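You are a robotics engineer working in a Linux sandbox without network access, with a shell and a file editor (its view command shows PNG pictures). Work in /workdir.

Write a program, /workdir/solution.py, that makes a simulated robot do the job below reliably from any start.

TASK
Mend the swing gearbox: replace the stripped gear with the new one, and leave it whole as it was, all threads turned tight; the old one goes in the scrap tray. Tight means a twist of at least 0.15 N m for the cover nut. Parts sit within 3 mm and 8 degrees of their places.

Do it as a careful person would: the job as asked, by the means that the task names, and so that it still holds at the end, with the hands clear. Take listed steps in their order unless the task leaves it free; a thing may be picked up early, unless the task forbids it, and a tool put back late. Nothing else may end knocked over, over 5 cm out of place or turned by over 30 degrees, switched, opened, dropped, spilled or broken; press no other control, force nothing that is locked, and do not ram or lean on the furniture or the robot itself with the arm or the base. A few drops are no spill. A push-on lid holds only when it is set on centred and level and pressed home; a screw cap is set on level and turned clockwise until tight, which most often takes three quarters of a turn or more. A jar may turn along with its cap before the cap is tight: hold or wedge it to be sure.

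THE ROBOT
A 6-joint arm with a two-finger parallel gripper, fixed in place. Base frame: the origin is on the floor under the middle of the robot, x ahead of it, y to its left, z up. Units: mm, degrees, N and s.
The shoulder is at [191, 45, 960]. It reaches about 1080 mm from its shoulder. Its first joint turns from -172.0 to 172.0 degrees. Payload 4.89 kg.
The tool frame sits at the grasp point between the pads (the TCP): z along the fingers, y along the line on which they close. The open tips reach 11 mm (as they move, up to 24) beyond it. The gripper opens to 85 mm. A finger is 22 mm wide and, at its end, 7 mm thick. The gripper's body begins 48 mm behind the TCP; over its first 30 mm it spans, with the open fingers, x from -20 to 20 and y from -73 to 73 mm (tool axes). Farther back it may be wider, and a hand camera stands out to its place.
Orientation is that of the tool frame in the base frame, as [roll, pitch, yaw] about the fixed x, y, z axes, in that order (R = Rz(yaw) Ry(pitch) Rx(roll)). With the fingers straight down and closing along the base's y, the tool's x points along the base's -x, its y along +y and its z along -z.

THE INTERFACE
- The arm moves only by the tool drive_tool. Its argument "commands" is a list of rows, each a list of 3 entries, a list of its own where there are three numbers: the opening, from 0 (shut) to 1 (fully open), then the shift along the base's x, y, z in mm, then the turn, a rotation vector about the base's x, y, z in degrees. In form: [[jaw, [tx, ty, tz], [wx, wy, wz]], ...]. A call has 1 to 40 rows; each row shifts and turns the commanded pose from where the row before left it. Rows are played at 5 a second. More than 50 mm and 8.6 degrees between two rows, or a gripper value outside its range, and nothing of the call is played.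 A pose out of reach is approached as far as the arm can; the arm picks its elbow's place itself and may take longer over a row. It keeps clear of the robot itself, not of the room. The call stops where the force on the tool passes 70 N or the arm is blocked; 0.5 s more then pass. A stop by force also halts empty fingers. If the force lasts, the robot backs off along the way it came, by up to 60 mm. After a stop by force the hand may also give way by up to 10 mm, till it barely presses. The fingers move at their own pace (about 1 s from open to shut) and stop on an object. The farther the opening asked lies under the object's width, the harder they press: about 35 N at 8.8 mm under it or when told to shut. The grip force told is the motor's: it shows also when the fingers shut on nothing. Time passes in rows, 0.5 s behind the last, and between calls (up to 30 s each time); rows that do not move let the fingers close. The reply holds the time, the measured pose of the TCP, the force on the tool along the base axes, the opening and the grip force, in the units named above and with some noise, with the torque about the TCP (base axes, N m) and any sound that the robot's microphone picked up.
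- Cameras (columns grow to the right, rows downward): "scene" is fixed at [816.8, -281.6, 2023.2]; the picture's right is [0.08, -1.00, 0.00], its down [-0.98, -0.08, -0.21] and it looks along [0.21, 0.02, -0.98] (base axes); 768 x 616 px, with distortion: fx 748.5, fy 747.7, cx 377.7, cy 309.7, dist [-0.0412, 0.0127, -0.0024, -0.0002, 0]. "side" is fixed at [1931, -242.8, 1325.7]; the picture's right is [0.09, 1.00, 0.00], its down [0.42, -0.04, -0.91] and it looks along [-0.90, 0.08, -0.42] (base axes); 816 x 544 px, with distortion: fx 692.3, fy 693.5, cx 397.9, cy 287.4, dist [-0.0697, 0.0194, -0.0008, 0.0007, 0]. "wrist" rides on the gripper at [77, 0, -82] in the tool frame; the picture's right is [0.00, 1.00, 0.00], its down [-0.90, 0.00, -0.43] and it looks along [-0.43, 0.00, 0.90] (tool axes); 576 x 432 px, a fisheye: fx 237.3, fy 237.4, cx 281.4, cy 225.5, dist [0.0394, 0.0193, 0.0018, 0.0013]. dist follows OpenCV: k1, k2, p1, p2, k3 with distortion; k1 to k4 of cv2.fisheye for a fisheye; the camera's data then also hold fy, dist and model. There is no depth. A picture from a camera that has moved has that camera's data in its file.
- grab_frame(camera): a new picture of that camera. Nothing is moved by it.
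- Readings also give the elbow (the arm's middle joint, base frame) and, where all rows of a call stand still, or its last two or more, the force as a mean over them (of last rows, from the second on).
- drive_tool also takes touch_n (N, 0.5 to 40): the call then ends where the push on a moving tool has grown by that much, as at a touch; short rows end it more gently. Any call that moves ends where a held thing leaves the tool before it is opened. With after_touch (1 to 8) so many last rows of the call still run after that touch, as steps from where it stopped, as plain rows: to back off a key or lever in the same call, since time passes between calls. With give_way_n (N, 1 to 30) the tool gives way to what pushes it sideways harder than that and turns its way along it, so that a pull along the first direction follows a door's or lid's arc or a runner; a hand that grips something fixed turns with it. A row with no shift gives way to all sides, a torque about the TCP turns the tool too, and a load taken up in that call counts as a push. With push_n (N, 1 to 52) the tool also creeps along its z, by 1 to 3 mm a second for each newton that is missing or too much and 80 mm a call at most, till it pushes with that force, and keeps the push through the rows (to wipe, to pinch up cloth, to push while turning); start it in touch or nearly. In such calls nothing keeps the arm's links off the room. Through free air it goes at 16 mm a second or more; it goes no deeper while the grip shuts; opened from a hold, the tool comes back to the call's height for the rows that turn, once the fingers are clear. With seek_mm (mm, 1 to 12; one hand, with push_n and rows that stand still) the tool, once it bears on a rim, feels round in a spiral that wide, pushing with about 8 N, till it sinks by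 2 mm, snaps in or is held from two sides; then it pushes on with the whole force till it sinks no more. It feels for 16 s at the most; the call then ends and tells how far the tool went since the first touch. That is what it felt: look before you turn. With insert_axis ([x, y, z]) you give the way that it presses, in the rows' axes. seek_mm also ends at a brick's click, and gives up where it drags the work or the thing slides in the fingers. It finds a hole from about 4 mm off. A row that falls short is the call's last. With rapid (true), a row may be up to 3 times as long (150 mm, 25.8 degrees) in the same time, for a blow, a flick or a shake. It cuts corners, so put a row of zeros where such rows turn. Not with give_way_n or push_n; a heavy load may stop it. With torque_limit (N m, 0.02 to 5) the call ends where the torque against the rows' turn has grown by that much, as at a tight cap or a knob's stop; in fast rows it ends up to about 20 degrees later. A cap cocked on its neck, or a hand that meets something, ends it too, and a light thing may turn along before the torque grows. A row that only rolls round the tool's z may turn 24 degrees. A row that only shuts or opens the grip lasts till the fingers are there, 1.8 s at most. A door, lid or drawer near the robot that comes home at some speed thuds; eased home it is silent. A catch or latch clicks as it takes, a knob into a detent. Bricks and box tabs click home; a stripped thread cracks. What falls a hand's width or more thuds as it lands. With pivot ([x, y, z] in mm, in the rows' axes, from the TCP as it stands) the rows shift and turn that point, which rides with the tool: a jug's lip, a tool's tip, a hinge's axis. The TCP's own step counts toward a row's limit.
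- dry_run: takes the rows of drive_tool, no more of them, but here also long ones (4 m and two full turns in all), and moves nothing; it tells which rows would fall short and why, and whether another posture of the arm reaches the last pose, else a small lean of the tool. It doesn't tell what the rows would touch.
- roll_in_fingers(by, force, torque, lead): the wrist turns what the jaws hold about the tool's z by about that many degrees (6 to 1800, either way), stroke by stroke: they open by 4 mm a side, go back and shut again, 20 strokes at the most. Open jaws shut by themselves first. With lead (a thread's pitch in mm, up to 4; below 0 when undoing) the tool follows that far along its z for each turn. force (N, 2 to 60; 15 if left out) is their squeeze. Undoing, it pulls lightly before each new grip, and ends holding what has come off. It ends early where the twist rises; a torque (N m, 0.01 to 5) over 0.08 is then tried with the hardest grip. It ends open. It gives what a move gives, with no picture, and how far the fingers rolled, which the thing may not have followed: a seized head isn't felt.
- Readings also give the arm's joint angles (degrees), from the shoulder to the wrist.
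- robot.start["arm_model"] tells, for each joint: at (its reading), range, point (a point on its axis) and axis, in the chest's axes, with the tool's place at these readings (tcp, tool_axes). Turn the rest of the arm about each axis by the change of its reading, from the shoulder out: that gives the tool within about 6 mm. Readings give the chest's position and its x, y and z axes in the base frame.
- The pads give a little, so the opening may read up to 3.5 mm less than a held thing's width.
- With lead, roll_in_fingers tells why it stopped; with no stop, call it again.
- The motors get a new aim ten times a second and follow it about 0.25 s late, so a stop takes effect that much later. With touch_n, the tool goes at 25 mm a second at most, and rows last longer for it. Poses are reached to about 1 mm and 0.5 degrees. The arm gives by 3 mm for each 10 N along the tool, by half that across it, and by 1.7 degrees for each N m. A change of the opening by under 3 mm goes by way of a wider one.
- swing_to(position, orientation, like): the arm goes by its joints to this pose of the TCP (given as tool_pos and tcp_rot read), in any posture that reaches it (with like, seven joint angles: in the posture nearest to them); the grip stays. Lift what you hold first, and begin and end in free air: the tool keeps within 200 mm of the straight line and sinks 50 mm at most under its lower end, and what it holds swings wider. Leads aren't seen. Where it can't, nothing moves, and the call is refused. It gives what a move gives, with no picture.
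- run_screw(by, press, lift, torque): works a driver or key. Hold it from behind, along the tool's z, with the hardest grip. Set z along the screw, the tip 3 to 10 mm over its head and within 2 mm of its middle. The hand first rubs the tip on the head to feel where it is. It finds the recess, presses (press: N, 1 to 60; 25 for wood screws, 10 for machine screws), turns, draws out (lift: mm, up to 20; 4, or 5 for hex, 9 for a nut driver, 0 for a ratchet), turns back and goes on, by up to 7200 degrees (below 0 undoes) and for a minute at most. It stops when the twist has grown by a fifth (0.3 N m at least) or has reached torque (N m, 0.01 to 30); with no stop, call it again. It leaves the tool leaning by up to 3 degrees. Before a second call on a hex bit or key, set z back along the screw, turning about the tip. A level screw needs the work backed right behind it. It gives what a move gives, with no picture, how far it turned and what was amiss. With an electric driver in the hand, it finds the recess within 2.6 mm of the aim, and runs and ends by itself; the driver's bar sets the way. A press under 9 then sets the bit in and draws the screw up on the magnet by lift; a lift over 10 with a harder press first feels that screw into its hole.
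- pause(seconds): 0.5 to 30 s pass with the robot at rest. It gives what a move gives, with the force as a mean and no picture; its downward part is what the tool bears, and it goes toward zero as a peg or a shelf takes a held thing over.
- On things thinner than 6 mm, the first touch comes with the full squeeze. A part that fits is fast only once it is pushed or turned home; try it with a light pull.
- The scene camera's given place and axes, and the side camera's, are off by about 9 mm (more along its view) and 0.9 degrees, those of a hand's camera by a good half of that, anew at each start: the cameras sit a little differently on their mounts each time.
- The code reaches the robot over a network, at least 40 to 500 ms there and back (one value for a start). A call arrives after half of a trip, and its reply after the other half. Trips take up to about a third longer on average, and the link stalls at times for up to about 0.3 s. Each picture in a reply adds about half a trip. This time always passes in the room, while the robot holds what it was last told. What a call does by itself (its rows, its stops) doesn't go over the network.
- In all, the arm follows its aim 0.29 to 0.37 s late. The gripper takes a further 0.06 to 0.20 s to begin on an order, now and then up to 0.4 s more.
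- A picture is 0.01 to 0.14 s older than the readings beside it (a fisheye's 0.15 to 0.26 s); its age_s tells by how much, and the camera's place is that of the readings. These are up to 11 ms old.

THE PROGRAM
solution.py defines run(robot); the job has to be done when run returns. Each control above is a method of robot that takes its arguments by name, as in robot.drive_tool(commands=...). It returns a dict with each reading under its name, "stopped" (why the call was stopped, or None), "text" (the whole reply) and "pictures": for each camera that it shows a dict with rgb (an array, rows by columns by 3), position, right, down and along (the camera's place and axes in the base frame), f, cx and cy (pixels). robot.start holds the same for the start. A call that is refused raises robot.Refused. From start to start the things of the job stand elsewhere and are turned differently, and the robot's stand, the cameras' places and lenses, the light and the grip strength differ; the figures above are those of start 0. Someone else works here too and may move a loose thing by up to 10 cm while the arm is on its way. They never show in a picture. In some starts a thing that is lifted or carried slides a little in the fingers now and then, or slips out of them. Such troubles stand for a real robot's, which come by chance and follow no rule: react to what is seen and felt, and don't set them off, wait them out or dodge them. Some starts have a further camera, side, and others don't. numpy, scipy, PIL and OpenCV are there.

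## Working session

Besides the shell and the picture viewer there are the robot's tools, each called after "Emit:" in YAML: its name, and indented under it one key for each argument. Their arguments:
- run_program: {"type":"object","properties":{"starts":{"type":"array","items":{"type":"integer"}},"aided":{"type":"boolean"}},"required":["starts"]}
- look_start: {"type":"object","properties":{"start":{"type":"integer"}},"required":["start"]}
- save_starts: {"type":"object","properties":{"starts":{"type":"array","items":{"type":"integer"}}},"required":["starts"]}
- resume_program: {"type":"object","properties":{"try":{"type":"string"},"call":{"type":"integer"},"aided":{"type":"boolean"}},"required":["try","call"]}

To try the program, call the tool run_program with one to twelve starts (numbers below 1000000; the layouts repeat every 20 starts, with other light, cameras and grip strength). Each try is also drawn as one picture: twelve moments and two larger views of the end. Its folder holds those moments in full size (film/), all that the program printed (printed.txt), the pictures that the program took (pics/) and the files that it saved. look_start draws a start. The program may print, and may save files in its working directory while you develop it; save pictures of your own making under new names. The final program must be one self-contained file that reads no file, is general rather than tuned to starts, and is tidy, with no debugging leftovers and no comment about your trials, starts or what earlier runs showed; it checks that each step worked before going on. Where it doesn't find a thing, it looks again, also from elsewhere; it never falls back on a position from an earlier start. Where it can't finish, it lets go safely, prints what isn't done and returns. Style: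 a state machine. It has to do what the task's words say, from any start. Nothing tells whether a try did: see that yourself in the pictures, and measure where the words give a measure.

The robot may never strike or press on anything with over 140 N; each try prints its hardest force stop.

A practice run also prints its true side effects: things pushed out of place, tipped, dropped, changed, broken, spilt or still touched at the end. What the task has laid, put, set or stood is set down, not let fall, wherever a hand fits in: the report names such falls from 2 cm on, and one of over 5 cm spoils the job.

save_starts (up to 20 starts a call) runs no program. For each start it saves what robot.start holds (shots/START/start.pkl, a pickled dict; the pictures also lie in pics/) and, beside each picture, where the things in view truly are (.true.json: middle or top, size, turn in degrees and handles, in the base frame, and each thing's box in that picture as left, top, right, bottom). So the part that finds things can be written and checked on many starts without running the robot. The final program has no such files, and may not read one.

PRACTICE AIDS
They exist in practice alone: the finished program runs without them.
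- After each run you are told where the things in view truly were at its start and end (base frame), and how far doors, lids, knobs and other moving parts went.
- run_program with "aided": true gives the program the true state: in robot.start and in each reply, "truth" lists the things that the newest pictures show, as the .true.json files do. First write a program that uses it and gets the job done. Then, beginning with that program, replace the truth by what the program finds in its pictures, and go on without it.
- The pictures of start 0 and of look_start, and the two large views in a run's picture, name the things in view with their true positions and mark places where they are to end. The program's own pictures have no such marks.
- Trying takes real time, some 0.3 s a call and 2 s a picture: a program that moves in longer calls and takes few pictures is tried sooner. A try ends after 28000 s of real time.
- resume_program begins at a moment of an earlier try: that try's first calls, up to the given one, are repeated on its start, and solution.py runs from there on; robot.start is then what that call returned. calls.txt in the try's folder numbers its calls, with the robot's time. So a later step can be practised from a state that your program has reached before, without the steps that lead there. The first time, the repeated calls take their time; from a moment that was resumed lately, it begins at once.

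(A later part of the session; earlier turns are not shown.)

```bash
cd /workdir; cat src/f_job.py
```

```text
# ---------------------------------------------------------------- the job

BENCH, SCRAP, SEAT = 'on the bench', 'in the scrap tray', 'at its seat'
STEPS = [(KNOB, BENCH), (NUT, BENCH), (COVER, BENCH), (SPINDLE, BENCH), (OLD_GEAR, SCRAP),
         (NEW_GEAR, SEAT), (SPINDLE, SEAT), (COVER, SEAT), (NUT, SEAT), (KNOB, SEAT)]

# The hand over the gearbox while surveying: x, y, z, heading, lean, roll.
SURVEY = [(20, -30, 240, 180, 0, 0), (30, 0, 155, 180, 0, 20), (20, 0, 165, 135, -20, 0), (20, -30, 200, 90, 0, 0),
          (30, 0, 155, 180, 0, -20), (20, 0, 155, 225, 20, 0), (20, 10, 155, 270, 0, 0), (30, 0, 145, 180, 0, 0)]
# The spots in the gearbox's frame over which the hand looks for a lost thing.
LOOKOUTS = [(20, -100), (20, 100), (130, -70), (130, 90), (-90, -100), (-90, 120), (20, 200), (20, 0)]
SEEN = 0.43                     # the least score of a sighting that is believed at once
FAINT = 0.28                    # the least that is worth a closer look, or a try if nothing is better
NUT_TORQUE = 0.18
MOST_TRIES = 24


class Job:
    """The state machine. Each state is a method that returns the next state."""

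    def __init__(self, robot):
        self.robot, self.arm = robot, Arm(robot)
        self.work = None
        self.steps = list(STEPS)
        self.tries = 0              # spent on the present step
        self.grip = None
        self.hold = None            # the held part's pose in the tool frame
        self.misfits = 0            # how often the part did not go where this hold should take it
        self.target = None          # the tool's pose for the next grasp or set-down
        self.bound = None           # where the held part is going now
        self.rounds = 0             # of turning that the nut may still take to run down its thread

    @property
    def part(self):
        return self.steps[0][0]

    @property
    def goal(self):
        return self.steps[0][1]

    def run(self):
        state = self.find_gearbox
        while state:
            try:
                state = state()
            except Slipped:
                print(f'The {self.part.name} slipped.')
                state = self.recover
            except Blocked:
                print('The hand did not get through.')
                state = self.back_off
            except (Failed, self.robot.Refused) as trouble:
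                print(f'Stopping: {trouble}.')
                state = self.give_up

    def count_try(self, weight=1):
        self.tries += weight
        if self.tries > MOST_TRIES:
            raise Failed('too many tries')

    # ---- finding the way about

    def find_gearbox(self):
        """Spots the gearbox from afar and makes sure of it from above."""
        arm = self.arm
        travel_height = max(arm.pose[2, 3], BENCH_GUESS + 300)
        for pictures, level in self.distant_looks(travel_height):
            centre = np.r_[apply(arm.chest, (350, 0, 0))[:2], level]
            spotted = [spot_gearbox(View(picture), centre, 1000, 2) for picture in pictures]
            for score, guess in sorted(spotted, key=first_of, reverse=True):
                if score < 0.25:
                    break
                above = guess @ shift(*SURVEY[0][:3]) @ pointing_down(180)
                arm.move(at(arm.pose, (*arm.pose[:2, 3], travel_height)), speed=170)
                if arm.move(at(above, (*above[:2, 3], travel_height)), speed=170):
                    arm.go(above, rest=2)
                score, pose = spot_gearbox(arm.look(), guess[:3, 3], 200, 1.5)
                if score > SEEN or (score > 0.15 and apart(pose, guess) < 60 and angle_between(pose, guess) < 20):
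                    self.work = Workplace(arm, pose)
                    return self.survey
        raise Failed('the gearbox was not found')

    def distant_looks(self, height):
        """Pictures to search, each time with a guess of the bench's height."""
        pictures = self.robot.start['pictures']
        yield [pictures['scene']], BENCH_GUESS
        yield [picture for camera, picture in pictures.items() if camera != 'scene'], BENCH_GUESS
        for bearing in (-70, 0, 70):
            lookout = self.arm.chest @ turn(z=bearing) @ shift(560) @ pointing_down(180, -15)
            self.arm.move(at(lookout, (*lookout[:2, 3], height + 40)), speed=170, rest=2)
            fresh = [self.robot.grab_frame(camera=camera)['pictures'][camera] for camera in ('scene', 'wrist')]
            for level in BENCH_GUESS + np.array([0, 70, -70]):
                yield fresh, level

    def survey(self):
        """Calibrates the hand camera, measures the gearbox and maps the bench."""
        arm, guess = self.arm, self.work.gearbox
        views = []
        for x, y, z, *attitude in SURVEY:
            tool = guess @ shift(x, y, z + 2 * self.tries) @ pointing_down(*attitude)
            if abs(arm.posture(tool)[1]) > 165:
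                tool = tool @ turn(z=180)
            arm.move(tool, speed=150, rest=2)
            views.append(arm.look())
        self.count_try(5)
        mount = calibrate(views, guess[:3, 3] + 5 * UP)
        if mount is None:
            return self.survey
        arm.mount = mount
        for view in views:
            view.remount(mount)
        score, gearbox = measure_gearbox(views, guess)
        work = self.work = Workplace(arm, gearbox)
        if score < 0.65 - 0.01 * self.tries:
            return self.survey
        for thing in TRAY, NEW_GEAR:
            for first in 0, 3, 6:
                score, pose = work.sight(thing, views[first:] + views[:first], apply(gearbox, (30, 0, 0)), 250, [0])
                if score > SEEN + 0.1:
                    work.places[thing] = pose
                    break
        work.bench = Bench(views, gearbox, work.things())
        self.tries = 0
        return self.approach

    def search(self, thing):
        """Looks for a thing, standing or toppled: where it was last, then all round the gearbox.
        What shows from high up is made sure of from close by."""
        work = self.work
        spots = [apply(work.gearbox, (x, y, 0)) for x, y in LOOKOUTS]
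        if thing in work.lost:
            spots.insert(0, work.lost[thing])
        best = 0, None
        for spot in spots:
            views = self.look_from(work.plan_lookouts(spot))
            score, pose = work.sight(thing, views, spot, 150, thing.rests)
            if score > FAINT:
                views = self.look_from(work.plan_close_looks(thing, pose)) + views[:1]
                best = max(best, work.sight(thing, views, apply(pose, thing.shape.middle), 30, thing.rests), key=first_of)
            if best[0] > SEEN + 0.1:
                break
        if best[0] < FAINT:
            raise Failed(f'the {thing.name} was not found')
        self.count_try(7 * (best[0] < SEEN))
        work.places[thing] = best[1]

    def look_from(self, lookouts):
        views = []
        self.arm.jaw = 40
        for lookout in lookouts:
            self.travel(lookout)
            views.append(self.look())
        return views

    def confirm(self, thing):
        """Looks whether a thing is where it is thought to be, and measures it anew."""
        work = self.work
        score, pose = work.sight_again(thing, self.look())
        if score > SEEN - 0.12 * (tilt_of(pose) > 12):
            work.places[thing] = pose
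        else:
            print(f'The {thing.name} is not seen where it was.')
            work.forget(thing)
        return thing in work.places

    def look(self):
        view = self.arm.look()
        if self.arm.held:
            view.blinds.append((self.part.shape, self.arm.pose @ self.hold))
        return view

    def travel(self, goal):
        """Goes up, across and down, no higher than is needed."""
        arm = self.arm
        openings = round(arm.opening), round(arm.held or arm.jaw)
        points = hand_points(max(openings), min(openings))
        if arm.held:
            points = np.vstack([points, apply(self.hold, self.part.shape.wire[::4, :3])])
        speed = 90 if arm.held else 150
        if apart(arm.pose, goal) > 4 or angle_between(arm.pose, goal) > 4:
            for pose in self.work.plan_travel(arm.pose, goal, points):
                if np.abs(pose - arm.pose).max() > 1 and not np.allclose(pose, goal):
                    arm.go(pose, speed)
        arm.go(goal, speed, rest=2)

    # ---- taking a part

    def approach(self):
        """Brings the open hand over the part, until the part is seen right under it."""
        self.count_try()
        part, work = self.part, self.work
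        self.target = self.bound = None
        was_known = part in work.places
        for thing in [TRAY, part] if self.goal == SCRAP else [part]:
            if thing not in work.places:
                self.search(thing)
        expected = work.places[part]
        self.grip = work.plan_grasp(part, self.goal == SCRAP)
        if self.grip is None:
            return self.next_step if self.goal == SCRAP and work.is_in_tray(part) else self.drag
        self.target, self.arm.jaw = self.grip.tool, self.grip.opening
        self.travel(backed(self.target, HOVER))
        if not self.confirm(part):
            if was_known:
                return self.approach
            work.places[part] = expected
            work.doubted.append(expected)
        self.target = work.places[part] @ inverse(expected) @ self.grip.tool
        return self.approach if apart(self.target, self.grip.tool) > 5 else self.grasp

    def grasp(self):
        part, arm, work = self.part, self.arm, self.work
        place = work.places[part]
        arm.go(backed(self.target, HOVER - 6), speed=40)
        arm.touch(self.target, 20, 6)
        if np.linalg.norm((self.target - arm.pose)[:3, 3]) > 4:
            work.forget(part)
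            raise Blocked
        arm.set_jaw(0)
        if not arm.grips(self.grip.width):
            print(f'The fingers missed the {part.name}.')
            arm.set_jaw(self.grip.opening)
            work.doubt(part)
            return self.back_off
        arm.take(self.grip.width)
        work.doubted.clear()
        self.hold, self.misfits = inverse(self.target) @ place, 0
        self.hold[[0, 2], 3] = (inverse(arm.pose) @ place)[[0, 2], 3]
        if part is NUT and work.is_on_seat_axis(NUT, place):
            return self.tighten if self.rounds else self.unscrew
        return self.lift

    def drag(self):
        """Draws a part that the fingers cannot get round into the open, by pressing on its top."""
        part, arm, work = self.part, self.arm, self.work
        plan = work.plan_drag(part)
        if plan is None:
            raise Failed(f'the hand cannot get at the {part.name}')
        self.target, way = plan
        arm.set_jaw(0)
        self.travel(raised(self.target, 20))
        work.forget(part)
        if arm.touch(raised(self.target, -6), 10, 3):
            arm.drive([((way / 12).tolist(), [0, 0, 0])] * 12, push_n=4)
        arm.go(raised(arm.pose, HOVER), speed=40)
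        return self.approach

    def unscrew(self):
        """Tries the nut with a light pull. If the thread holds it, it is turned back for one round
        of strokes, after which the hand takes it afresh."""
        arm = self.arm
        if not arm.touch(raised(arm.pose, 5), 4, 3):
            return self.lift
        if 'come off' not in arm.roll(by=-1800, force=60, lead=-1):
            return self.release
        arm.set_jaw(0)
        arm.take(NUT.width)
        self.hold = inverse(grasp_of(NUT))
        return self.lift

    def lift(self):
        """Draws the part straight up until it is clear."""
        part, arm, work = self.part, self.arm, self.work
        start, place = arm.pose, work.places[part]
        rise = part.entry + 6 if place[2, 3] > work.level + 30 else 10
        if not arm.move(raised(start, rise), speed=12, touch_n=30):
            print(f'The {part.name} does not come free.')
            arm.move(start, speed=12, touch_n=10)
            return self.release
        work.forget(part)
        arm.go(raised(arm.aim, 6), speed=40, rest=2)
        self.measure_hold()
        return self.carry

    def measure_hold(self):
        """Corrects the hold if the part is clearly seen to have slid in the fingers."""
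        part, arm = self.part, self.arm
        pose = arm.pose @ self.hold
        plan = Plan(arm.look(), apply(pose, part.shape.middle), part.shape.radius + 30, 0.5)
        as_before, _ = plan.best_shift(part, pose, grid([0], [0], span(0.5, 0.5)))
        score, pose = plan.best_shift(part, pose, grid([0], [0], np.arange(-14, 3, 0.5)))
        if score > max(as_before + 0.1, 0.3):
            self.hold = inverse(arm.pose) @ pose

    # ---- putting it in its place

    def carry(self):
        """Takes the part over its goal, or over a spot on the bench if this hold does not serve the goal."""
        self.count_try()
        part, work = self.part, self.work
        self.bound, self.target = self.goal, None
        if self.bound == SEAT and self.misfits < 2:
            self.target = work.plan_seating(part, self.hold)
        elif self.bound == SCRAP and self.misfits < 2 and TRAY in work.places:
            self.target = work.plan_tray(part, self.hold)
        if self.target is None:
            self.bound, self.target = BENCH, work.plan_parking(part, self.hold, self.grip.width, self.grip.opening)
        if self.target is None:
            raise Failed(f'there is no room for the {part.name}')
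        self.travel(raised(self.target, part.entry + 14 if self.bound == SEAT else 36))
        if self.bound == SCRAP:
            expected = work.places[TRAY]
            if not self.confirm(TRAY) or apart(expected, work.places[TRAY]) > 6:
                return self.carry
        goal = self.target @ self.hold
        self.measure_hold()
        self.target = shift(*(goal - self.target @ self.hold)[:3, 3]) @ self.target
        return self.insert if self.bound == SEAT else self.set_down

    def set_down(self):
        """Lowers the part until it touches. No touch, or one at the wrong height, sends it elsewhere."""
        part, arm, work = self.part, self.arm, self.work
        goal = self.target @ self.hold
        is_sure = self.grip.is_upright and not self.misfits
        leeway = 3.5 if is_sure else 8 + 6 * self.misfits
        touched = arm.touch(raised(self.target, -leeway - 4.5), 11, 3)
        self.measure_hold()
        place = arm.pose @ self.hold
        if not touched or abs((place - goal)[2, 3]) > leeway:
            print(f'The {part.name} cannot stand there.')
            self.misfits += 1
            work.taken.append((part.shape, goal))
            arm.go(raised(self.target, 36), speed=40)
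            return self.carry
        standing = settle(part, place, work.support(part, place))
        if is_sure and standing is not None:
            work.places[part] = standing
        else:
            work.lost[part] = apply(place, part.shape.middle)
        return self.release

    def height_over_seat(self):
        return (self.arm.pose @ self.hold - self.work.seat(self.part))[2, 3]

    def insert(self):
        """Lowers the part onto its seat, feeling for the way in where it bears too early. Once it
        is well down its post it can be let go, and the picture taken then tells if it is home."""
        part, arm = self.part, self.arm
        enough = part.play + NUT_STANDOFF * (part is NUT)
        arm.go(raised(self.target, part.entry + 4), speed=30)
        arm.touch(raised(self.target, -4), 8, 3)
        told = arm.told
        for feel in {}, dict(seek_mm=4, insert_axis=[0, 0, -1]), dict(seek_mm=6, insert_axis=[0, 0, -1]):
            arm.press(12 if part is KNOB else 8, **feel)
            told += arm.told
            self.measure_hold()
            if self.height_over_seat() < enough:
                break
        is_down = self.height_over_seat() < max(enough, part.entry - 12) and apart(arm.pose, self.target) < 4
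        if is_down and (part is not KNOB or 'snap' in told or self.misfits):
            self.work.places[part] = self.work.seat(part)
            return self.start_thread if part is NUT else self.release
        print(f'The {part.name} did not go in.')
        self.misfits += 1
        arm.go(raised(arm.pose, part.entry + 14 - self.height_over_seat()), speed=20)
        return self.carry

    def start_thread(self):
        self.arm.drive([([0, 0, 0], [0, 0, -20])] * 6, push_n=5, torque_limit=0.15)
        self.rounds = 5
        return self.tighten

    def tighten(self):
        """Turns the nut on for one round of strokes, after which the hand takes it afresh."""
        is_tight = 'twist' in self.arm.roll(by=1800, force=60, lead=1, torque=NUT_TORQUE)
        self.rounds = 0 if is_tight else self.rounds - 1
        self.bound = SEAT if is_tight else None
        return self.release

    def release(self):
        arm = self.arm
        arm.set_jaw(self.grip.opening)
        arm.go(backed(arm.pose, HOVER), speed=40, rest=2)
        if angle_between(arm.pose, self.target) > 10:
            self.travel(backed(self.target, HOVER))
        return self.verify if self.bound == self.goal else self.approach

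    def verify(self):
        """Goes on to the next step only if the part is seen where this one wants it."""
        part, work = self.part, self.work
        if part not in work.places or not self.confirm(part):
            self.search(part)
        has_arrived = {BENCH: work.is_parked, SCRAP: work.is_in_tray, SEAT: work.is_seated}[self.goal]
        return self.next_step if has_arrived(part) else self.approach

    def next_step(self):
        print(f'The {self.part.name} is {self.goal}.')
        self.steps.pop(0)
        self.work.barred.clear()
        self.tries = 0
        return self.approach if self.steps else self.finish

    # ---- trouble and the end

    def recover(self):
        """Goes after a part that has left the fingers, or puts down one that has shifted in them."""
        arm, work = self.arm, self.work
        arm.set_jaw(0)
        work.places.pop(self.part, None)
        self.rounds = 0
        if arm.opening > 4:
            arm.take(arm.opening)
            self.misfits = 2
            return self.carry
        work.lost[self.part] = (arm.held_at + arm.pose[:3, 3]) / 2
        return self.approach

    def back_off(self):
        """Draws the hand back, and counts against the pose that it did not get to."""
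        self.count_try()
        arm, work = self.arm, self.work
        came_from = arm.came_from
        if not arm.move(raised(arm.pose, HOVER) if arm.held else backed(arm.pose, HOVER), speed=40):
            arm.move(came_from, speed=40)
        if work is None:
            return self.find_gearbox
        if self.target is not None:
            work.barred.append(self.target)
        return self.carry if arm.held else self.approach

    def give_up(self):
        """Puts down what is held, lifts the hand clear and tells what is left undone."""
        arm, work = self.arm, self.work
        with contextlib.suppress(Slipped, Blocked, self.robot.Refused):
            if arm.held:
                tool = work.plan_parking(self.part, self.hold, self.grip.width, self.grip.opening)
                if tool is not None:
                    self.travel(raised(tool, 36))
                arm.move(raised(arm.pose, work.level - arm.pose[2, 3]), speed=12, touch_n=3)
        with contextlib.suppress(self.robot.Refused):
            arm.set_jaw(min(arm.opening + 16, 85))
            arm.move(raised(arm.pose, 70), speed=40, touch_n=20)
        for part, goal in self.steps:
            print(f'Not done: the {part.name} {goal}.')

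    def finish(self):
        self.arm.move(raised(self.arm.pose, 70))
        print('The gearbox is mended.')


def run(robot):
    Job(robot).run()
```

```bash
cd /workdir; cut -c1-170 runs/052_start303/calls.txt | grep -v grab_frame | sed -n 1,175p | cut -c1-140 | awk 'NR>20' | head -150
```

```text
34 67.1 s drive_tool
35 69.3 s drive_tool
37 71.5 s drive_tool
38 74.2 s drive_tool
40 75.6 s drive_tool
41 77.8 s drive_tool
42 79.2 s drive_tool
43 80.6 s drive_tool
44 148.2 s roll_in_fingers
45 149.4 s drive_tool
46 151.6 s drive_tool
47 155.6 s drive_tool
48 157.2 s drive_tool
50 158.5 s drive_tool
51 160.7 s drive_tool
52 162.8 s drive_tool
53 164.4 s drive_tool
54 232.5 s roll_in_fingers
55 233.9 s drive_tool
56 236.1 s drive_tool
57 240.1 s drive_tool
58 241.7 s drive_tool
60 243.0 s drive_tool
61 245.2 s drive_tool
62 246.6 s drive_tool
63 247.9 s drive_tool
64 298.1 s roll_in_fingers
65 299.1 s drive_tool
66 301.2 s drive_tool
67 302.8 s drive_tool
69 308.0 s drive_tool
70 309.0 s drive_tool
71 311.4 s drive_tool
73 314.3 s drive_tool
75 321.5 s drive_tool
77 325.0 s drive_tool
79 327.8 s drive_tool
81 330.7 s drive_tool
83 334.8 s drive_tool
85 338.3 s drive_tool
87 340.4 s drive_tool
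88 343.4 s drive_tool
90 346.3 s drive_tool
92 352.7 s drive_tool
94 355.6 s drive_tool
96 362.1 s drive_tool
97 363.7 s drive_tool
99 365.0 s drive_tool
100 368.4 s drive_tool
102 370.5 s drive_tool
103 373.7 s drive_tool
105 376.6 s drive_tool
107 382.1 s drive_tool
109 385.1 s drive_tool
111 391.4 s drive_tool
112 392.9 s drive_tool
114 394.3 s drive_tool
115 402.3 s drive_tool
116 403.9 s drive_tool
118 405.9 s drive_tool
119 414.3 s drive_tool
121 417.2 s drive_tool
123 425.6 s drive_tool
124 427.2 s drive_tool
126 428.6 s drive_tool
127 431.6 s drive_tool
128 433.1 s drive_tool
130 435.7 s drive_tool
131 437.3 s drive_tool
132 438.9 s drive_tool
134 440.2 s drive_tool
135 443.0 s drive_tool
137 446.7 s drive_tool
138 449.1 s drive_tool
139 450.7 s drive_tool
141 453.6 s drive_tool
143 462.1 s drive_tool
144 463.7 s drive_tool
146 467.2 s drive_tool
148 470.2 s drive_tool
149 474.0 s drive_tool
150 475.8 s drive_tool
152 477.4 s drive_tool
153 478.6 s drive_tool
154 480.2 s drive_tool
156 481.9 s drive_tool
157 483.1 s drive_tool
158 484.6 s drive_tool
160 486.7 s drive_tool
161 487.8 s drive_tool
162 489.6 s drive_tool
163 493.8 s drive_tool
165 496.8 s drive_tool
167 502.2 s drive_tool
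169 505.7 s drive_tool
171 508.9 s drive_tool
173 511.9 s drive_tool
175 518.4 s drive_tool
176 520.0 s drive_tool
178 521.3 s drive_tool
179 524.7 s drive_tool
181 526.9 s drive_tool
182 529.9 s drive_tool
184 532.8 s drive_tool
186 539.2 s drive_tool
188 542.2 s drive_tool
190 548.6 s drive_tool
191 550.2 s drive_tool
193 551.5 s drive_tool
194 554.9 s drive_tool
196 557.1 s drive_tool
197 560.2 s drive_tool
199 563.2 s drive_tool
201 568.7 s drive_tool
203 571.6 s drive_tool
205 580.1 s drive_tool
207 581.5 s drive_tool
208 587.5 s drive_tool
209 589.0 s drive_tool
211 590.9 s drive_tool
212 599.3 s drive_tool
214 602.3 s drive_tool
216 609.0 s drive_tool
217 610.6 s drive_tool
219 611.9 s drive_tool
220 614.9 s drive_tool
221 616.5 s drive_tool
223 619.0 s drive_tool
224 620.5 s drive_tool
225 622.1 s drive_tool
227 623.5 s drive_tool
228 626.2 s drive_tool
230 629.8 s drive_tool
231 632.2 s drive_tool
232 634.1 s drive_tool
234 635.5 s drive_tool
235 638.5 s drive_tool
236 640.0 s drive_tool
238 642.0 s drive_tool
239 645.4 s drive_tool
241 648.3 s drive_tool
243 656.6 s drive_tool
244 658.1 s drive_tool
246 661.7 s drive_tool
248 666.2 s drive_tool
250 668.3 s drive_tool
252 669.7 s drive_tool
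253 671.1 s drive_tool
254 672.5 s drive_tool
255 676.1 s drive_tool
```

View /workdir/runs/052_start303/film.png

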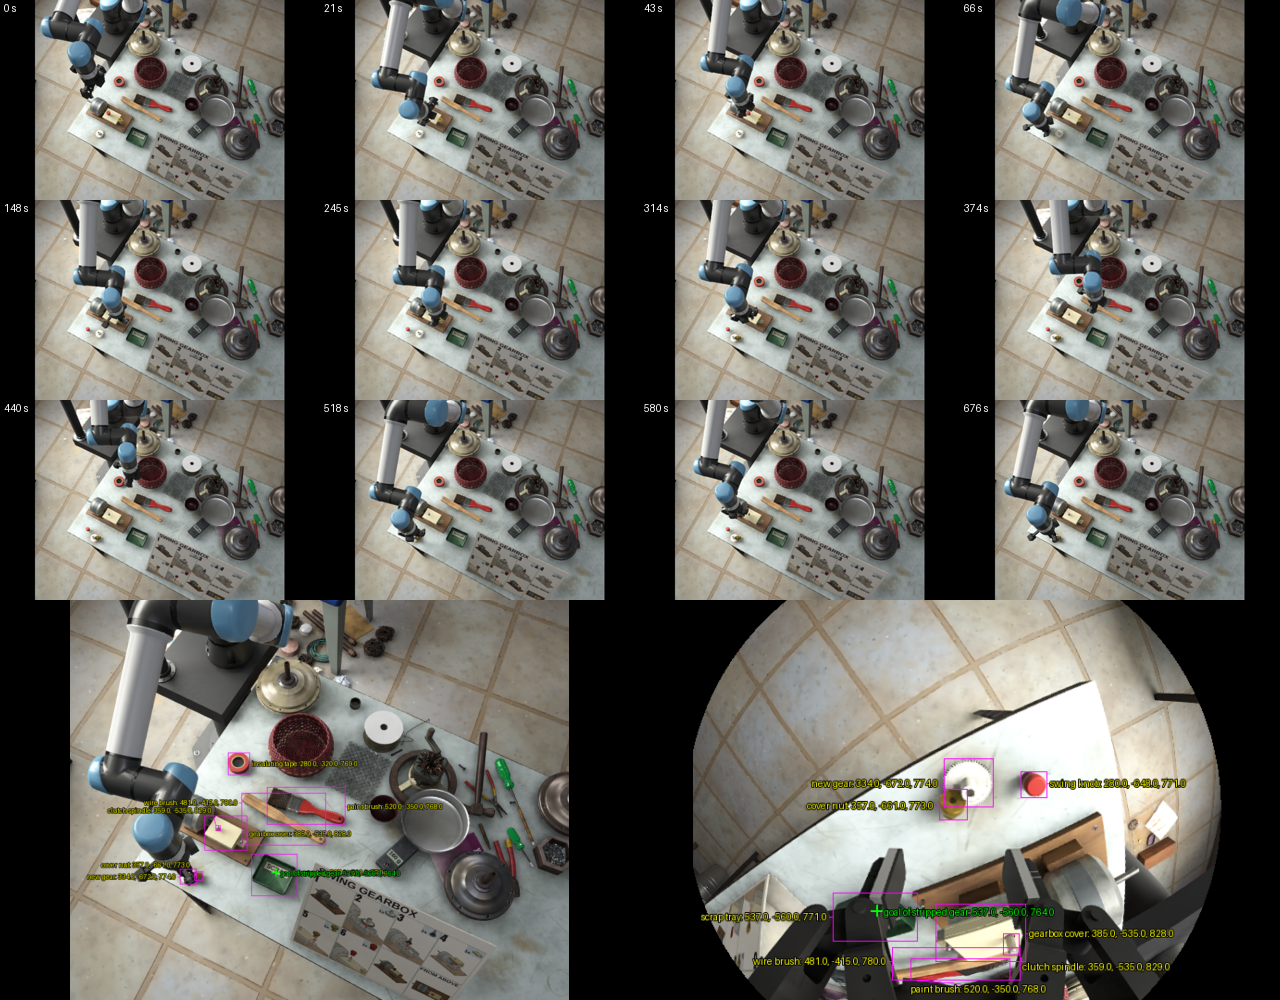

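```bash
cd /workdir; ls runs/052_start303/pics | grep png | tr '\n' ' '; echo; cat w/ds.py | head -70; cat w/build.sh; cat w/brief.sh
```

```text
000_scene.png 000_side.png 000_wrist.png 005_wrist.png 007_wrist.png 009_wrist.png 012_wrist.png 014_wrist.png 017_wrist.png 019_wrist.png 022_wrist.png 024_wrist.png 027_wrist.png 034_wrist.png 038_wrist.png 041_wrist.png 044_wrist.png 048_wrist.png 061_wrist.png 072_wrist.png 083_wrist.png 087_wrist.png 090_wrist.png 092_wrist.png 094_wrist.png 096_wrist.png 098_wrist.png 101_wrist.png 103_wrist.png 106_wrist.png 108_wrist.png 111_wrist.png 113_wrist.png 116_wrist.png 119_wrist.png 123_wrist.png 125_wrist.png 127_wrist.png 129_wrist.png 132_wrist.png 137_wrist.png 140_wrist.png 143_wrist.png 146_wrist.png 150_wrist.png 154_wrist.png 158_wrist.png 162_wrist.png 164_wrist.png 168_wrist.png 170_wrist.png 174_wrist.png 178_wrist.png 182_wrist.png 188_wrist.png 190_wrist.png 192_wrist.png 194_wrist.png 196_wrist.png 198_wrist.png 202_wrist.png 205_wrist.png 208_wrist.png 210_wrist.png 212_wrist.png 214_wrist.png 218_wrist.png 221_wrist.png 224_wrist.png 226_wrist.png 228_wrist.png 230_wrist.png 233_wrist.png 237_wrist.png 240_wrist.png 242_wrist.png 245_wrist.png 250_wrist.png 254_wrist.png 257_wrist.png 261_wrist.png 265_wrist.png 269_wrist.png 271_wrist.png 274_wrist.png 276_wrist.png 278_wrist.png 280_wrist.png 
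import sys,glob,pickle,os,time
src=''.join(open(f).read() for f in sorted(glob.glob('/workdir/src/*.py')))
exec(compile(src,'all','exec'))
np.set_printoptions(suppress=True,precision=2,linewidth=220)
load=lambda f:pickle.load(open(f,'rb'))
Mo=load('/workdir/w/mounts2.pkl')
TN={KNOB:'swing knob',NUT:'cover nut',COVER:'gearbox cover',SPINDLE:'clutch spindle',OLD_GEAR:'stripped gear',NEW_GEAR:'new gear',TRAY:'scrap tray'}
SH={KNOB:'knob',NUT:'nut',COVER:'cover',SPINDLE:'spindle',OLD_GEAR:'old',NEW_GEAR:'new'}
def snaps(st,pat): return sorted(glob.glob(f'/workdir/runs/01[34]_start{st}/snap_*{pat}.pkl'))
def view(f,st):
    d=load(f); T=np.eye(4); T[:3,:3]=d['R']; T[:3,3]=d['p']
    v=View(d['pic'],Mo[st],[(hand_shape(d['opening']),T)]); v.tool=T; v.d=d; return v
def true(d,part,dz=-.8):
    t=d['truth'].get(TN[part])
    if t is None: return None
    T=shift(*t['centre'][:2],t['foot_top_z'][0]+dz)@turn(z=t['yaw'])
    return T@shift(-26.7) if part is COVER else T
def overlay(v,items,centre,h=60,sc=4):
    q0=np.round(v.project(np.array(centre,float))).astype(int)-h
    im=cv2.warpAffine(v.rgb,np.array([[sc,0,-q0[0]*sc],[0,sc,-q0[1]*sc]],float),(2*h*sc,2*h*sc),flags=cv2.INTER_CUBIC)
    for sh,T in items:
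        P,_=sh.edges(T,v.eye); P=P[v.sees(P)]
        for q in (v.project(P)-q0)*sc: cv2.circle(im,tuple(np.round(q*4).astype(int)),4,(0,255,0),-1,cv2.LINE_AA,2)
    return im
def mont(ims,cols,out='/workdir/w/m.png'):
    ims=list(ims)
    while len(ims)%cols: ims.append(ims[0]*0)
    cv2.imwrite(out,np.vstack([np.hstack(ims[i:i+cols]) for i in range(0,len(ims),cols)])[...,::-1])
def view2(f):
    d=load(f); v=View(d['pic'],d['mount'],[(hand_shape(d['opening']),d['tool'])]); v.tool=d['tool']; v.d=d; return v
def drops():
    for d in sorted(glob.glob('/workdir/runs/017_*')+glob.glob('/workdir/runs/019_*')+glob.glob('/workdir/runs/02[0-3]_*')):
        for tag,part in (('knob',KNOB),('nut',NUT),('cover',COVER),('spindle',SPINDLE),('gear',OLD_GEAR),('gearN',NEW_GEAR)):
            fs=sorted(glob.glob(f'{d}/snap_*_drop_{tag}.pkl'))
            if fs: yield d[14:],part,[view2(f) for f in fs]
def plot(curves,title='',lo=-.5,hi=1.1,w=260,h=220):
    im=np.full((h,w,3),255,np.uint8); rng=np.random.default_rng(1)
    for y in (0,.5,1): cv2.line(im,(0,int((hi-y)/(hi-lo)*h)),(w,int((hi-y)/(hi-lo)*h)),(200,200,200))
    cv2.line(im,(w//2,0),(w//2,h),(200,200,200))
    for c in curves:
        p=np.c_[np.linspace(0,w,len(c)),(hi-np.array(c))/(hi-lo)*h]
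        cv2.polylines(im,[np.round(p*8).astype(np.int32)],False,tuple(int(x) for x in rng.integers(0,200,3)),1,cv2.LINE_AA,3)
    cv2.putText(im,title,(3,14),0,.45,(0,0,0)); im[:,0]=0; im[0]=0; return im

import json
def pic(f):
    d=json.load(open(f[:-4]+'.json')); d['rgb']=cv2.imread(f)[...,::-1]; return d
#!/bin/bash
cd /workdir; cat src/*.py > solution.py
for f in "$@"; do cat w/$f.py >> solution.py; done
python -m py_compile solution.py && wc -l solution.py; rm -rf __pycache__
#!/bin/bash
# brief.sh run from-pattern lines
sed -n "/$2/,\$p" /workdir/runs/$1/log.txt | grep -v "SNAP\|drive [0-9]*  t [^[]*\[[^]]*\][^[]*\[[^]]*\][^[]*$\|^== \(grasp\|lift\|release\|approach\|back_off\|recover\|carry\|verify\)\|  hold" | sed -E "s/ t [0-9.]+ p/ p/; s/stopped in row [0-9]+: the force on the tool changed.*/TOUCH/; s/ j7 \S+//; s/ +/ /g; s/\{'touch_n': ([0-9]+)\}/tn\1/" | cut -c1-${W:-170} | head -${3:-40}
```

```bash
cd /workdir; cat src/d_bench.py
```

```text
# ---------------------------------------------------------------- the arm

class Slipped(Exception):
    """The held part has left the fingers."""


class Blocked(Exception):
    """The hand met something on a way that should have been free."""


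class Failed(Exception):
    """The job cannot go on."""


class Arm:
    """Moves the tool to poses in the base frame and watches over what it holds."""
    STILL = [0, 0, 0], [0, 0, 0]

    def __init__(self, robot):
        self.robot = robot
        self.chest = shift(*robot.start['chest position'])
        self.chest[:3, :3] = np.transpose(robot.start['chest axes'])
        self.mount = np.zeros(6)
        self.held = 0               # the width of what it holds
        self.told = ''              # the text of the last reply
        self.read(robot.start)
        self.held_at = self.pose[:3, 3]
        self.came_from = self.pose
        self.jaw = min(self.opening, 85)

    def read(self, reply):
        self.pose = shift(*reply['tool_pos'])
        self.pose[:3, :3] = Rotation.from_euler('xyz', reply['tcp_rot'], degrees=True).as_matrix()
        self.aim = self.pose
        self.opening, self.told = reply['opening'], reply.get('text', '')
        if self.held:
            self.take(self.held)
        return reply

    def take(self, width):
        """Makes sure that the fingers hold something of this width, now and after every move."""
        if not self.grips(width):
            self.held = 0
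            raise Slipped
        self.held, self.held_at = width, self.pose[:3, 3]

    def grips(self, width):
        return abs(self.opening - width) < 3.5

    def posture(self, tool):
        """For a pose: the first and the last joint's angle, the reach left over, and the middles
        of the three wrist joints."""
        tool = inverse(self.chest) @ tool
        wrist = tool[:3, 3] - 242 * tool[:3, 2]
        x, y, _ = wrist - (60, 0, 0)
        first = np.arctan2(y, x) - np.arcsin(134 / max(np.hypot(x, y), 134))
        side = np.array([-np.sin(first), np.cos(first), 0])
        inner = wrist - 100 * unit(np.cross(tool[:3, 2], side))
        spare = 817 - np.linalg.norm(inner - 134 * side - (60, 0, 0))
        return (np.degrees(first), wrap(np.degrees(first) + 180 - heading_of(tool)), spare,
                apply(self.chest, [wrist, inner, inner - 134 * side]))

    def reaches(self, tool, headroom=0):
        """Whether the pose is within the joints' ranges, and neither too far nor too near the body."""
        first, last, spare, _ = self.posture(raised(tool, headroom))
        lean = 180 - tilt_of(tool)
        return abs(first) < 160 and abs(last) < 160 - 0.3 * lean and 3 < spare < min(580, 620 - 3 * lean)

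    def way(self, start, goal, shares):
        """Poses between two, turning the way round that the last joint allows."""
        (first, last, *_), (first2, last2, *_) = self.posture(start), self.posture(goal)
        swing = (first2 - first) - (last2 - last)
        rest = turn_of(turn(z=-swing) @ goal @ inverse(start))
        return [at(turn(z=swing * share) @ turn(*rest * share) @ start, (start + share * (goal - start))[:3, 3])
                for share in shares]

    def drive(self, rows, **options):
        return self.read(self.robot.drive_tool(commands=[[self.jaw / 85, *row] for row in rows], **options))

    def move(self, goal, speed=120, rest=0, **options):
        """Goes straight to the goal. Tells whether it got there."""
        start = self.came_from = at(self.pose, self.aim[:3, 3])
        angle = 20 * angle_between(*self.way(start, goal, [0, 0.05]))
        count = max(np.linalg.norm((goal - start)[:3, 3]) / (speed / 5), angle / (5 if self.held else 6.5), 1)
        if 'touch_n' in options:
            shares = np.linspace(0, 1, int(np.ceil(count)) + 1)
        else:
            shares = np.linspace(0, 1, int(np.ceil(1.1 * count)) + 1)
            shares -= 0.3 * np.sin(2 * np.pi * shares) / (2 * np.pi)
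        poses = self.way(start, goal, shares)
        rows = [((b - a)[:3, 3].tolist(), turn_of(b @ inverse(a)).tolist()) for a, b in zip(poses, poses[1:])]
        rows += [self.STILL] * rest
        for first in range(0, len(rows), 40):
            if self.drive(rows[first:first + 40], **options)['stopped']:
                return False
        miss = np.linalg.norm((goal - self.pose)[:3, 3])
        if miss < 6:
            self.aim = at(goal, (0.7 * goal + 0.3 * self.pose)[:3, 3])
        return miss < 15 and angle_between(goal, self.pose) < 6

    def go(self, goal, speed=120, rest=0):
        if not self.move(goal, speed, rest):
            raise Blocked

    def touch(self, goal, speed, force):
        """Goes gently towards the goal. Tells whether it met something on the way."""
        return not self.move(goal, speed, touch_n=force) and 'force on the tool' in self.told

    def set_jaw(self, opening):
        self.held, self.jaw = 0, opening
        self.drive([self.STILL])

    def press(self, force, **options):
        self.drive([self.STILL] * (3 if options else 8), push_n=force, **options)

    def roll(self, **options):
        """Turns what stands between the fingers, stroke by stroke. Tells why it stopped."""
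        self.held = 0
        reply = self.read(self.robot.roll_in_fingers(**options))
        self.jaw = min(self.opening, 85)
        return reply['stopped'] or ''

    def look(self):
        picture = self.robot.grab_frame(camera='wrist')['pictures']['wrist']
        return View(picture, self.mount, [(hand_shape(self.opening), self.pose)])


# ---------------------------------------------------------------- the workplace

class Bench:
    """A map of the bench around the gearbox: where it is bare, and where clutter or its edge is."""
    HALF, PITCH = 330, 3
    LOW, TALL = 45, 115         # the clutter's height near the gearbox, and farther back on the bench
    TALL_FROM = 245             # the y in the gearbox's frame at which the tall clutter begins
    OVERHANG = 24               # how far tall things may stand out over their foot

    def __init__(self, views, gearbox, known):
        centre = self.centre = gearbox[:3, 3]
        votes = sights = 0
        for view in views:
            plan = Plan(view, centre, self.HALF, self.PITCH)
            seen = plan.seen.ravel() & (np.linalg.norm(plan.points - view.eye, axis=1) < 1.9 * (view.eye - centre)[2])
            for shape, pose in known:
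                seen &= ~shape.hides(pose, plan.points + 0.5 * UP, view.eye)
            seen = seen.reshape(plan.seen.shape)
            votes, sights = votes + (self.plain(plan) & seen), sights + seen
        beside = np.min([shape.distance(pose, plan.points) for shape, pose in known], axis=0).reshape(seen.shape) < 12
        bare = (((votes >= 0.7 * sights) & (votes >= 2)) | beside).astype(np.uint8)
        _, patches, sizes, _ = cv2.connectedComponentsWithStats(1 - bare)
        bare[sizes[patches, cv2.CC_STAT_AREA] < 25] = 1
        _, regions = cv2.connectedComponents(cv2.morphologyEx(bare, cv2.MORPH_OPEN, np.ones((5, 5))), connectivity=4)
        bare = (regions == regions[tuple(np.array(bare.shape) // 2)]).astype(np.uint8)
        bare[[0, -1]] = bare[:, [0, -1]] = 0
        near = apply(inverse(gearbox), plan.points)[:, 1].reshape(bare.shape) < self.TALL_FROM
        depth = functools.partial(cv2.distanceTransform, distanceType=cv2.DIST_L2, maskSize=5)
        self.margins = np.stack([depth(free) - depth(1 - free) for free in (bare, bare | near)]) * self.PITCH

    @staticmethod
    def plain(plan):
        """The cells that show an even, light grey."""
        warm, cool, light = plan.hues.transpose(2, 0, 1)
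        rough = cv2.morphologyEx(light, cv2.MORPH_GRADIENT, np.ones((3, 3)))
        return (np.abs(warm) < 0.1) & (np.abs(cool) < 0.1) & (light > -0.6) & (rough < 0.12)

    def margin(self, points, only_tall=False):
        """The level distance from each point to the nearest clutter or edge."""
        index = np.rint((points[..., :2] - self.centre[:2] + self.HALF) / self.PITCH).astype(int)
        index = index.clip(0, self.margins.shape[1] - 1)
        return self.margins[int(only_tall), index[..., 0], index[..., 1]]

    def distance(self, points):
        return np.maximum(self.margin(points), points[..., 2] - self.centre[2] - self.LOW)

    def distance_to_tall(self, points):
        return np.maximum(self.margin(points, True) - self.OVERHANG, points[..., 2] - self.centre[2] - self.TALL)


class Workplace:
    """Where the things are, and where that leaves room for the hand and for parts."""
    LEANS = 0, -7, -13, -19, -25
    FREE_AHEAD = 185            # beyond this x in the gearbox's frame the hand nears the tall leaflet

    def __init__(self, arm, gearbox):
        self.arm, self.gearbox = arm, gearbox
        self.level = gearbox[2, 3]
        self.places = {part: self.seat(part) for part in (KNOB, NUT, COVER, SPINDLE, OLD_GEAR)}
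        self.bench = None
        self.lost = {}          # for a thing without a place, the spot where it was last
        self.doubted = []       # poses in which a thing was believed to be, and was not
        self.taken = []         # (shape, pose) where a part could not be set down
        self.barred = []        # poses that the tool could not get to in the present step

    def seat(self, part):
        return self.gearbox @ seat_of(part)

    def is_seated(self, part):
        return part in self.places and np.array_equal(self.places[part], self.seat(part))

    def is_on_seat_axis(self, part, pose):
        return apart(pose, self.seat(part)) < 3 and tilt_of(pose) < 12 and pose[2, 3] > self.level + 30

    def is_parked(self, part):
        return tilt_of(self.places[part]) < 12 and self.places[part][2, 3] < self.level + 12

    def is_in_tray(self, part):
        middle = apply(self.places[part], part.shape.middle)
        return TRAY in self.places and TRAY.shape.distance(self.places[TRAY], (*middle[:2], self.level + 10)) < -8

    def forget(self, thing):
        self.lost[thing] = apply(self.places.pop(thing), thing.shape.middle)

    def doubt(self, thing):
        self.doubted.append(self.places[thing])
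        self.forget(thing)

    def things(self, but=None):
        return ([(shape, self.gearbox @ place) for shape, place in FIXTURES]
                + [(TRAY_BODY if part is TRAY else part.shape, pose)
                   for part, pose in self.places.items() if part is not but])

    def support(self, part, pose):
        """The height of what lies under the part."""
        middle = apply(pose, part.shape.middle)
        below = middle - np.arange(0, middle[2] - self.level, 0.5)[:, None] * UP
        solid = np.any([shape.distance(place, below) < 0 for shape, place in self.things(part)], axis=0)
        return below[solid.argmax(), 2] + 0.25 if solid.any() else self.level

    def sight(self, thing, views, spot, half, tilts):
        """The score and pose of the best sighting around the spot. A part that can have fallen
        is also looked for in the housing, on the cover and at its seat."""
        found = [(0, self.gearbox)]
        if views:
            areas = [(spot, half, 0, tilts)]
            over_gearbox = apply(self.gearbox, (25, 0, 0))
            if len(tilts) > 1 and np.linalg.norm((over_gearbox - spot)[:2]) < half + 30:
                areas += [(over_gearbox, 40, 42, range(0, 126, 25)), (over_gearbox, 40, 72, tilts)]
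                found.append(self.sight_at_seat(thing, views[0]))
            for centre, half, height, tilts in areas:
                attitudes = [self.gearbox @ pose for pose in attitudes_of(thing, tilts, height)]
                found += sightings(views, thing, np.r_[centre[:2], self.level + height + 12], half, attitudes, self.support)
        if self.bench:
            found = [(score, pose) for score, pose in found if self.bench.margin(pose[:3, 3], True) > 0]
        return max(((score - 0.15 * sum(apart(pose, wrong) < 6 and pose[:3, 2] @ wrong[:3, 2] > 0.9
                                        for wrong in self.doubted), pose) for score, pose in found), key=first_of)

    def sight_at_seat(self, part, view):
        """The score and pose of the part on its seat's axis, at whatever height it shows."""
        seat = self.seat(part)
        plan = Plan(view, apply(seat, part.shape.middle), part.shape.radius + 50)
        _, pose = plan.best_shift(part, seat, grid([0], [0], np.arange(-2, part.entry + 4)))
        score, pose = fit(plan, part, pose, (0.5, 0.5, 3, 0, 0, 0))
        rise = (pose - seat)[2, 3]
        return score, seat if rise < part.play else raised(seat, rise)

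    def sight_again(self, thing, view):
        """The score and pose of a thing close to its known place. Right at that place, edges
        that are lost in glare do not count against it."""
        place = self.places[thing]
        if self.is_on_seat_axis(thing, place):
            return self.sight_at_seat(thing, view)
        plan = Plan(view, apply(place, thing.shape.middle), thing.shape.radius + 50)
        _, pose = plan.best_shift(thing, place, grid(span(12, 1.5), span(12, 1.5), [0]))
        score, pose = fit(plan, thing, pose, (5, 5, 0, 0, 0, 0 if thing.is_round and abs(pose[2, 2]) > 0.99 else 8))
        if apart(pose, place) < 3:
            score /= max(1 - 1.3 * plan.washed_out(thing, pose), 0.35)
        return score, pose

    def clearance(self, points, but=None):
        distances = [shape.distance(pose, points) for shape, pose in self.things(but)]
        return np.min(distances + [self.bench.distance_to_tall(points)], axis=0).min(-1)

    def overreach(self, hand, joints):
        """How far these points of the hand, or the wrist's joints, go beyond the free space ahead."""
        along = [apply(inverse(self.gearbox), points)[..., 0].max(-1) for points in (hand, joints)]
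        return np.maximum(along[0], along[1] + 45 - 0.3 * (joints[..., 0, 2] - self.level - 160)) - self.FREE_AHEAD

    def rate(self, tools, part, width, opening):
        """How much room the hand has at each pose, with minus infinity where it cannot be."""
        scores = np.full(len(tools), -np.inf)
        points = hand_points(opening, width)
        fit_for = [k for k, tool in enumerate(tools) if apply(tool, points)[:, 2].min() > self.level + 1.4
                   and self.arm.reaches(tool) and self.arm.reaches(tool, HOVER)]
        if fit_for:
            hand = np.array([apply(tools[k], points) for k in fit_for])
            joints = np.array([self.arm.posture(tools[k])[3] for k in fit_for])
            dots = np.vstack([apply(pose, shape.dots) for shape, pose in self.things(part)])
            dots = dots[((dots > hand.min((0, 1)) - 14) & (dots < hand.max((0, 1)) + 14)).all(1)]
            known = np.min([self.clearance(hand, part), self.clearance(joints, part) - 60,
                            [hand_shape(opening).distance(tools[k], dots).min(initial=14) for k in fit_for]], axis=0)
            clutter = self.bench.distance(hand).min(1)
            low = self.level + 165 - joints[..., 2].min(1)
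            rating = known + 0.4 * np.minimum(clutter, 12) - 0.6 * self.overreach(hand, joints).clip(0) - 0.1 * low.clip(0)
            scores[fit_for] = np.where((known > -1.5) & (low < 60), rating + 3 * np.minimum(known - 4, 0), -np.inf)
        for k, bad in itertools.product(fit_for, self.barred):
            scores[k] -= 15 * (apart(tools[k], bad) < 60 and angle_between(tools[k], bad) < 17)
        return scores

    def plan_grasp(self, part, for_tray):
        """The best grip on the part. It leans only where the part's place or the tray's calls for it,
        and it keeps the part turned as it was if there is room."""
        pose = self.places[part]
        if self.is_on_seat_axis(part, pose):
            tool = self.plan_seating(part, inverse(grasp_of(part)))
            return None if tool is None else Grip(raised(tool, (pose - self.seat(part))[2, 3]), part.width, part.opening)
        if tilt_of(pose) > 12:
            return self.plan_rescue(part, pose)
        turns = span(180, 15) if part.is_round else (0, 180)
        leans = [lean for lean in self.LEANS
                 if for_tray and self.plan_tray(part, inverse(grasp_of(part, lean=lean))) is not None] or [0]
        choices = grid(turns, self.LEANS)
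        tools = [pose @ grasp_of(part, 180 + by, lean) for by, lean in choices]
        scores = self.rate(tools, part, part.width, part.opening) - np.abs(choices) @ (0.03, 0.3)
        scores += 40 * np.isin(choices[:, 1], leans) + (choices == 0) @ (4, 10)
        return Grip(tools[scores.argmax()], part.width, part.opening) if scores.max() > -np.inf else None

    def plan_rescue(self, part, pose):
        """The grip on a part that has toppled which lets the hand turn it most nearly upright."""
        turns = [0]
        if part.is_round:
            pose = pose @ turn(z=np.degrees(np.arctan2(-pose[2, 1], -pose[2, 0])))
            turns = span(180, 20) if tilt_of(pose) > 170 else span(20, 20)
        pitch = np.degrees(np.arctan2(-pose[2, 0], pose[2, 2]))
        best = -np.inf, None
        for (heading, sign), lean in itertools.product(((0, 1), (180, -1)), (-34, -27, -15, 0, 15, 30)):
            for grasp, width, safety in pinches_of(part, heading, lean + sign * pitch):
                hold, opening = inverse(grasp), min(width + 16, 85)
                tool_lean, rest = lean_to_stand(part, hold)
                down = pointing_down(0, tool_lean)
                fall = max(bottom_of(part, down @ hold) - apply(down, hand_points(opening, width))[:, 2].min(), -1)
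                worth = 1.5 * safety + 25 * (rest == 0) - 1.5 * fall - 0.25 * tilt_of(down @ hold) - 0.05 * abs(tool_lean)
                if worth + 19 > best[0]:
                    tools = [pose @ turn(z=by) @ grasp for by in turns]
                    scores = worth + self.rate(tools, part, width, opening) - [30 * abs(tool[2, 1]) for tool in tools]
                    best = max(best, (scores.max(), Grip(tools[scores.argmax()], width, opening, False)), key=first_of)
        return best[1]

    def plan_drag(self, part):
        """The tool's pose with the shut fingers on top of the part, and the shift towards more room."""
        dots = apply(self.places[part], part.shape.dots)
        top = np.r_[dots[dots[:, 2] > dots[:, 2].max() - 3, :2].mean(0), dots[:, 2].max()]
        tools = [backed(at(self.gearbox, top) @ pointing_down(*attitude), tip_reach(0))
                 for attitude in grid(span(180, 30), (0, -15, 15))]
        scores = self.rate(tools, part, 0, 0)
        ways = np.array([apply(turn(z=bearing), (35, 0, 0)) for bearing in range(0, 360, 20)])
        outlines = dots * (1, 1, 0) + (dots[:, 2].min() + 20) * UP + ways[:, None]
        room = np.minimum(self.clearance(outlines, part), 50) + np.minimum(self.bench.margin(outlines).min(1), 20)
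        return (tools[scores.argmax()], ways[room.argmax()]) if scores.max() > -np.inf else None

    def plan_seating(self, part, hold):
        """The tool's pose with the held part at its seat, the camera over the motor if it can be."""
        tool = self.seat(part) @ inverse(hold)
        x, _, z = (inverse(hold) - grasp_of(part))[:3, 3] if not part.is_round else (
            apart(inverse(hold), shift()), 0, (inverse(hold) - grasp_of(part))[2, 3])
        if abs(x) > 6 or not -3 < z < 9 or tilt_of(tool) < 174:
            return None
        for by in yaw_of(self.gearbox) - heading_of(tool) + np.array([180, 0]) if part.is_round else [0]:
            tool = self.seat(part) @ turn(z=by) @ inverse(hold)
            if self.arm.reaches(tool, HOVER):
                return tool
        return None

    def plan_set_down(self, part, hold, spot, width, opening):
        """The best pose of the tool with the held part come to rest on the spot, and its rating.
        There has to be room for the next grasp as well."""
        tool_lean, rest = lean_to_stand(part, hold)
        headings = 180 + (span(180, 15) if part.is_round or abs(tool_lean) > 30 else np.array([0, 180]))
        tools, retakes = [], []
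        for heading in headings:
            tool = at(self.gearbox, spot) @ pointing_down(heading, tool_lean)
            lowest = min(bottom_of(part, tool @ hold), apply(tool, hand_points(opening, width))[:, 2].min() - 1.5)
            tools.append(shift(*(spot - apply(tool @ hold, part.shape.middle))[:2], spot[2] - lowest) @ tool)
            retake = pointing_down(heading + 180 * (rest < 0), -30) if rest else pointing_down(180)
            retakes.append(raised(at(self.gearbox, spot) @ retake, 35))
        scores = self.rate(tools, part, width, opening) - 0.05 * np.abs(headings - 180) * (abs(tool_lean) < 30)
        if rest:
            scores = np.minimum(scores, self.rate(retakes, part, part.width, part.opening))
        return scores.max(), tools[scores.argmax()]

    def plan_tray(self, part, hold):
        if lean_to_stand(part, hold)[0] > 10 or lean_to_stand(part, hold)[1]:
            return None
        score, tool = self.plan_set_down(part, hold, self.places[TRAY][:3, 3] + TRAY_FLOOR * UP, part.width, part.opening)
        return tool if score > -np.inf else None

    def plan_parking(self, part, hold, width, opening):
        """The tool's pose with the held part on a bare spot near the gearbox, where it can be
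        taken again from straight above. The best spot for the cover is kept free for it."""
        others = self.things(part) + self.taken
        if part is not COVER and self.is_seated(COVER):
            cover_hold = inverse(grasp_of(COVER))
            tool = self.plan_parking(COVER, cover_hold, COVER.width, COVER.opening)
            if tool is not None:
                others.append((COVER.shape, tool @ cover_hold))
        spots = [self.gearbox @ shift(x, y) for x, y in grid(span(200, 8), span(200, 8))]
        spots = [spot for spot in spots if self.arm.reaches(spot @ pointing_down(180), 100)]
        outline = (part.shape.wire[::8, :3] - part.shape.middle) * (1, 1, 0) + 3 * UP
        outlines = np.array([apply(spot, outline) for spot in spots])
        margin = self.bench.margin(outlines).min(1)
        room = np.min([shape.distance(pose, outlines).min(1) for shape, pose in others], axis=0)
        far = np.linalg.norm(outlines.mean(1) - apply(self.gearbox, (20, 0, 0)), axis=1)
        scores = np.minimum(margin, 26) + np.minimum(room, 32) - 0.06 * far
        best = -np.inf, None
        for index in [k for k in np.argsort(-scores) if margin[k] > 6 and room[k] > 6][:120]:
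            if scores[index] + 19 > best[0]:
                score, tool = self.plan_set_down(part, hold, spots[index][:3, 3], width, opening)
                best = max(best, (score + scores[index], tool), key=first_of)
        return best[1]

    def plan_lookouts(self, spot):
        """Two poses of the hand from which its camera sees the spot."""
        x, y, _ = apply(inverse(self.gearbox), spot)
        lookouts = [self.gearbox @ shift(share * min(x + 15, self.FREE_AHEAD - 60), share * y, 145) @ pointing_down(heading)
                    for share in (1, 0.8, 0.5) for heading in (180, 135 if y > -40 else 225)]
        return [lookout for lookout in lookouts if self.arm.reaches(lookout)][:2]

    def plan_close_looks(self, thing, pose):
        """Two poses of the hand just over the thing, from which its camera sees it from two sides."""
        middle, top = apply(pose, thing.shape.middle), apply(pose, thing.shape.dots)[:, 2].max()
        headings = span(180, 30)
        for rise in range(40, 140, 20):
            tools = [at(self.gearbox, (*middle[:2], top + rise)) @ pointing_down(180 + by) for by in headings]
            room = self.rate(tools, thing, 40, 40)
            lines = np.array([np.linspace(middle, apply(tool, CAMERA), 25)[3:] for tool in tools])
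            sight = np.minimum(self.clearance(lines, thing), self.bench.distance(lines).min(1))
            scores = np.where(room > 12, sight.clip(-10, 10) - 0.04 * np.abs(headings), -np.inf)
            others = np.where(np.abs(wrap(headings - headings[scores.argmax()])) >= 60, scores, -np.inf)
            if others.max() > -np.inf:
                return [tools[others.argmax()], tools[scores.argmax()]]
        return self.plan_lookouts(middle)

    def plan_travel(self, start, goal, points):
        """Poses on the way to the goal. Where the direct way would swing the wrist out of reach or
        towards the leaflet, the hand does its turning upright, over the gearbox."""
        ends = self.plan_leg(start, goal, points)
        way = self.arm.way(*ends, np.linspace(0, 1, 11))
        ahead = [self.overreach(apply(pose, points), self.arm.posture(pose)[3]) for pose in way]
        if max(ahead) < max(ahead[0], ahead[-1], 0) + 8 and all(
                -3 < self.arm.posture(pose)[2] < 620 - 3 * (180 - tilt_of(pose)) for pose in way[1:-1]):
            return ends
        hubs = [at(pointing_down(heading_of(pose)), apply(self.gearbox, (20, 0, 160))) for pose in (start, goal)]
        return self.plan_leg(start, hubs[0], points) + self.plan_leg(hubs[1], goal, points)

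    def plan_leg(self, start, goal, points):
        """Poses over the start and over the goal, no higher than these points of the hand and its
        load need to pass between them."""
        height = min(start[2, 3], goal[2, 3])
        shares = np.linspace(0, 1, 4 + int(apart(start, goal) / 12 + angle_between(start, goal) / 8))[1:]
        while True:
            ends = [raised(pose, max(height - pose[2, 3], 0)) for pose in (start, goal)]
            way = self.arm.way(*ends, shares)
            swept = np.vstack([apply(pose, points) for pose in way])
            joints = np.vstack([self.arm.posture(pose)[3] for pose in way])
            if height > self.level + 190 or min(self.clearance(swept) - 9, self.bench.distance(swept).min() - 3,
                                                self.clearance(joints) - 60, joints[:, 2].min() - self.level - 120,
                                                swept[:, 2].min() - self.level - 9) > 0:
                return ends
            height += 6
```

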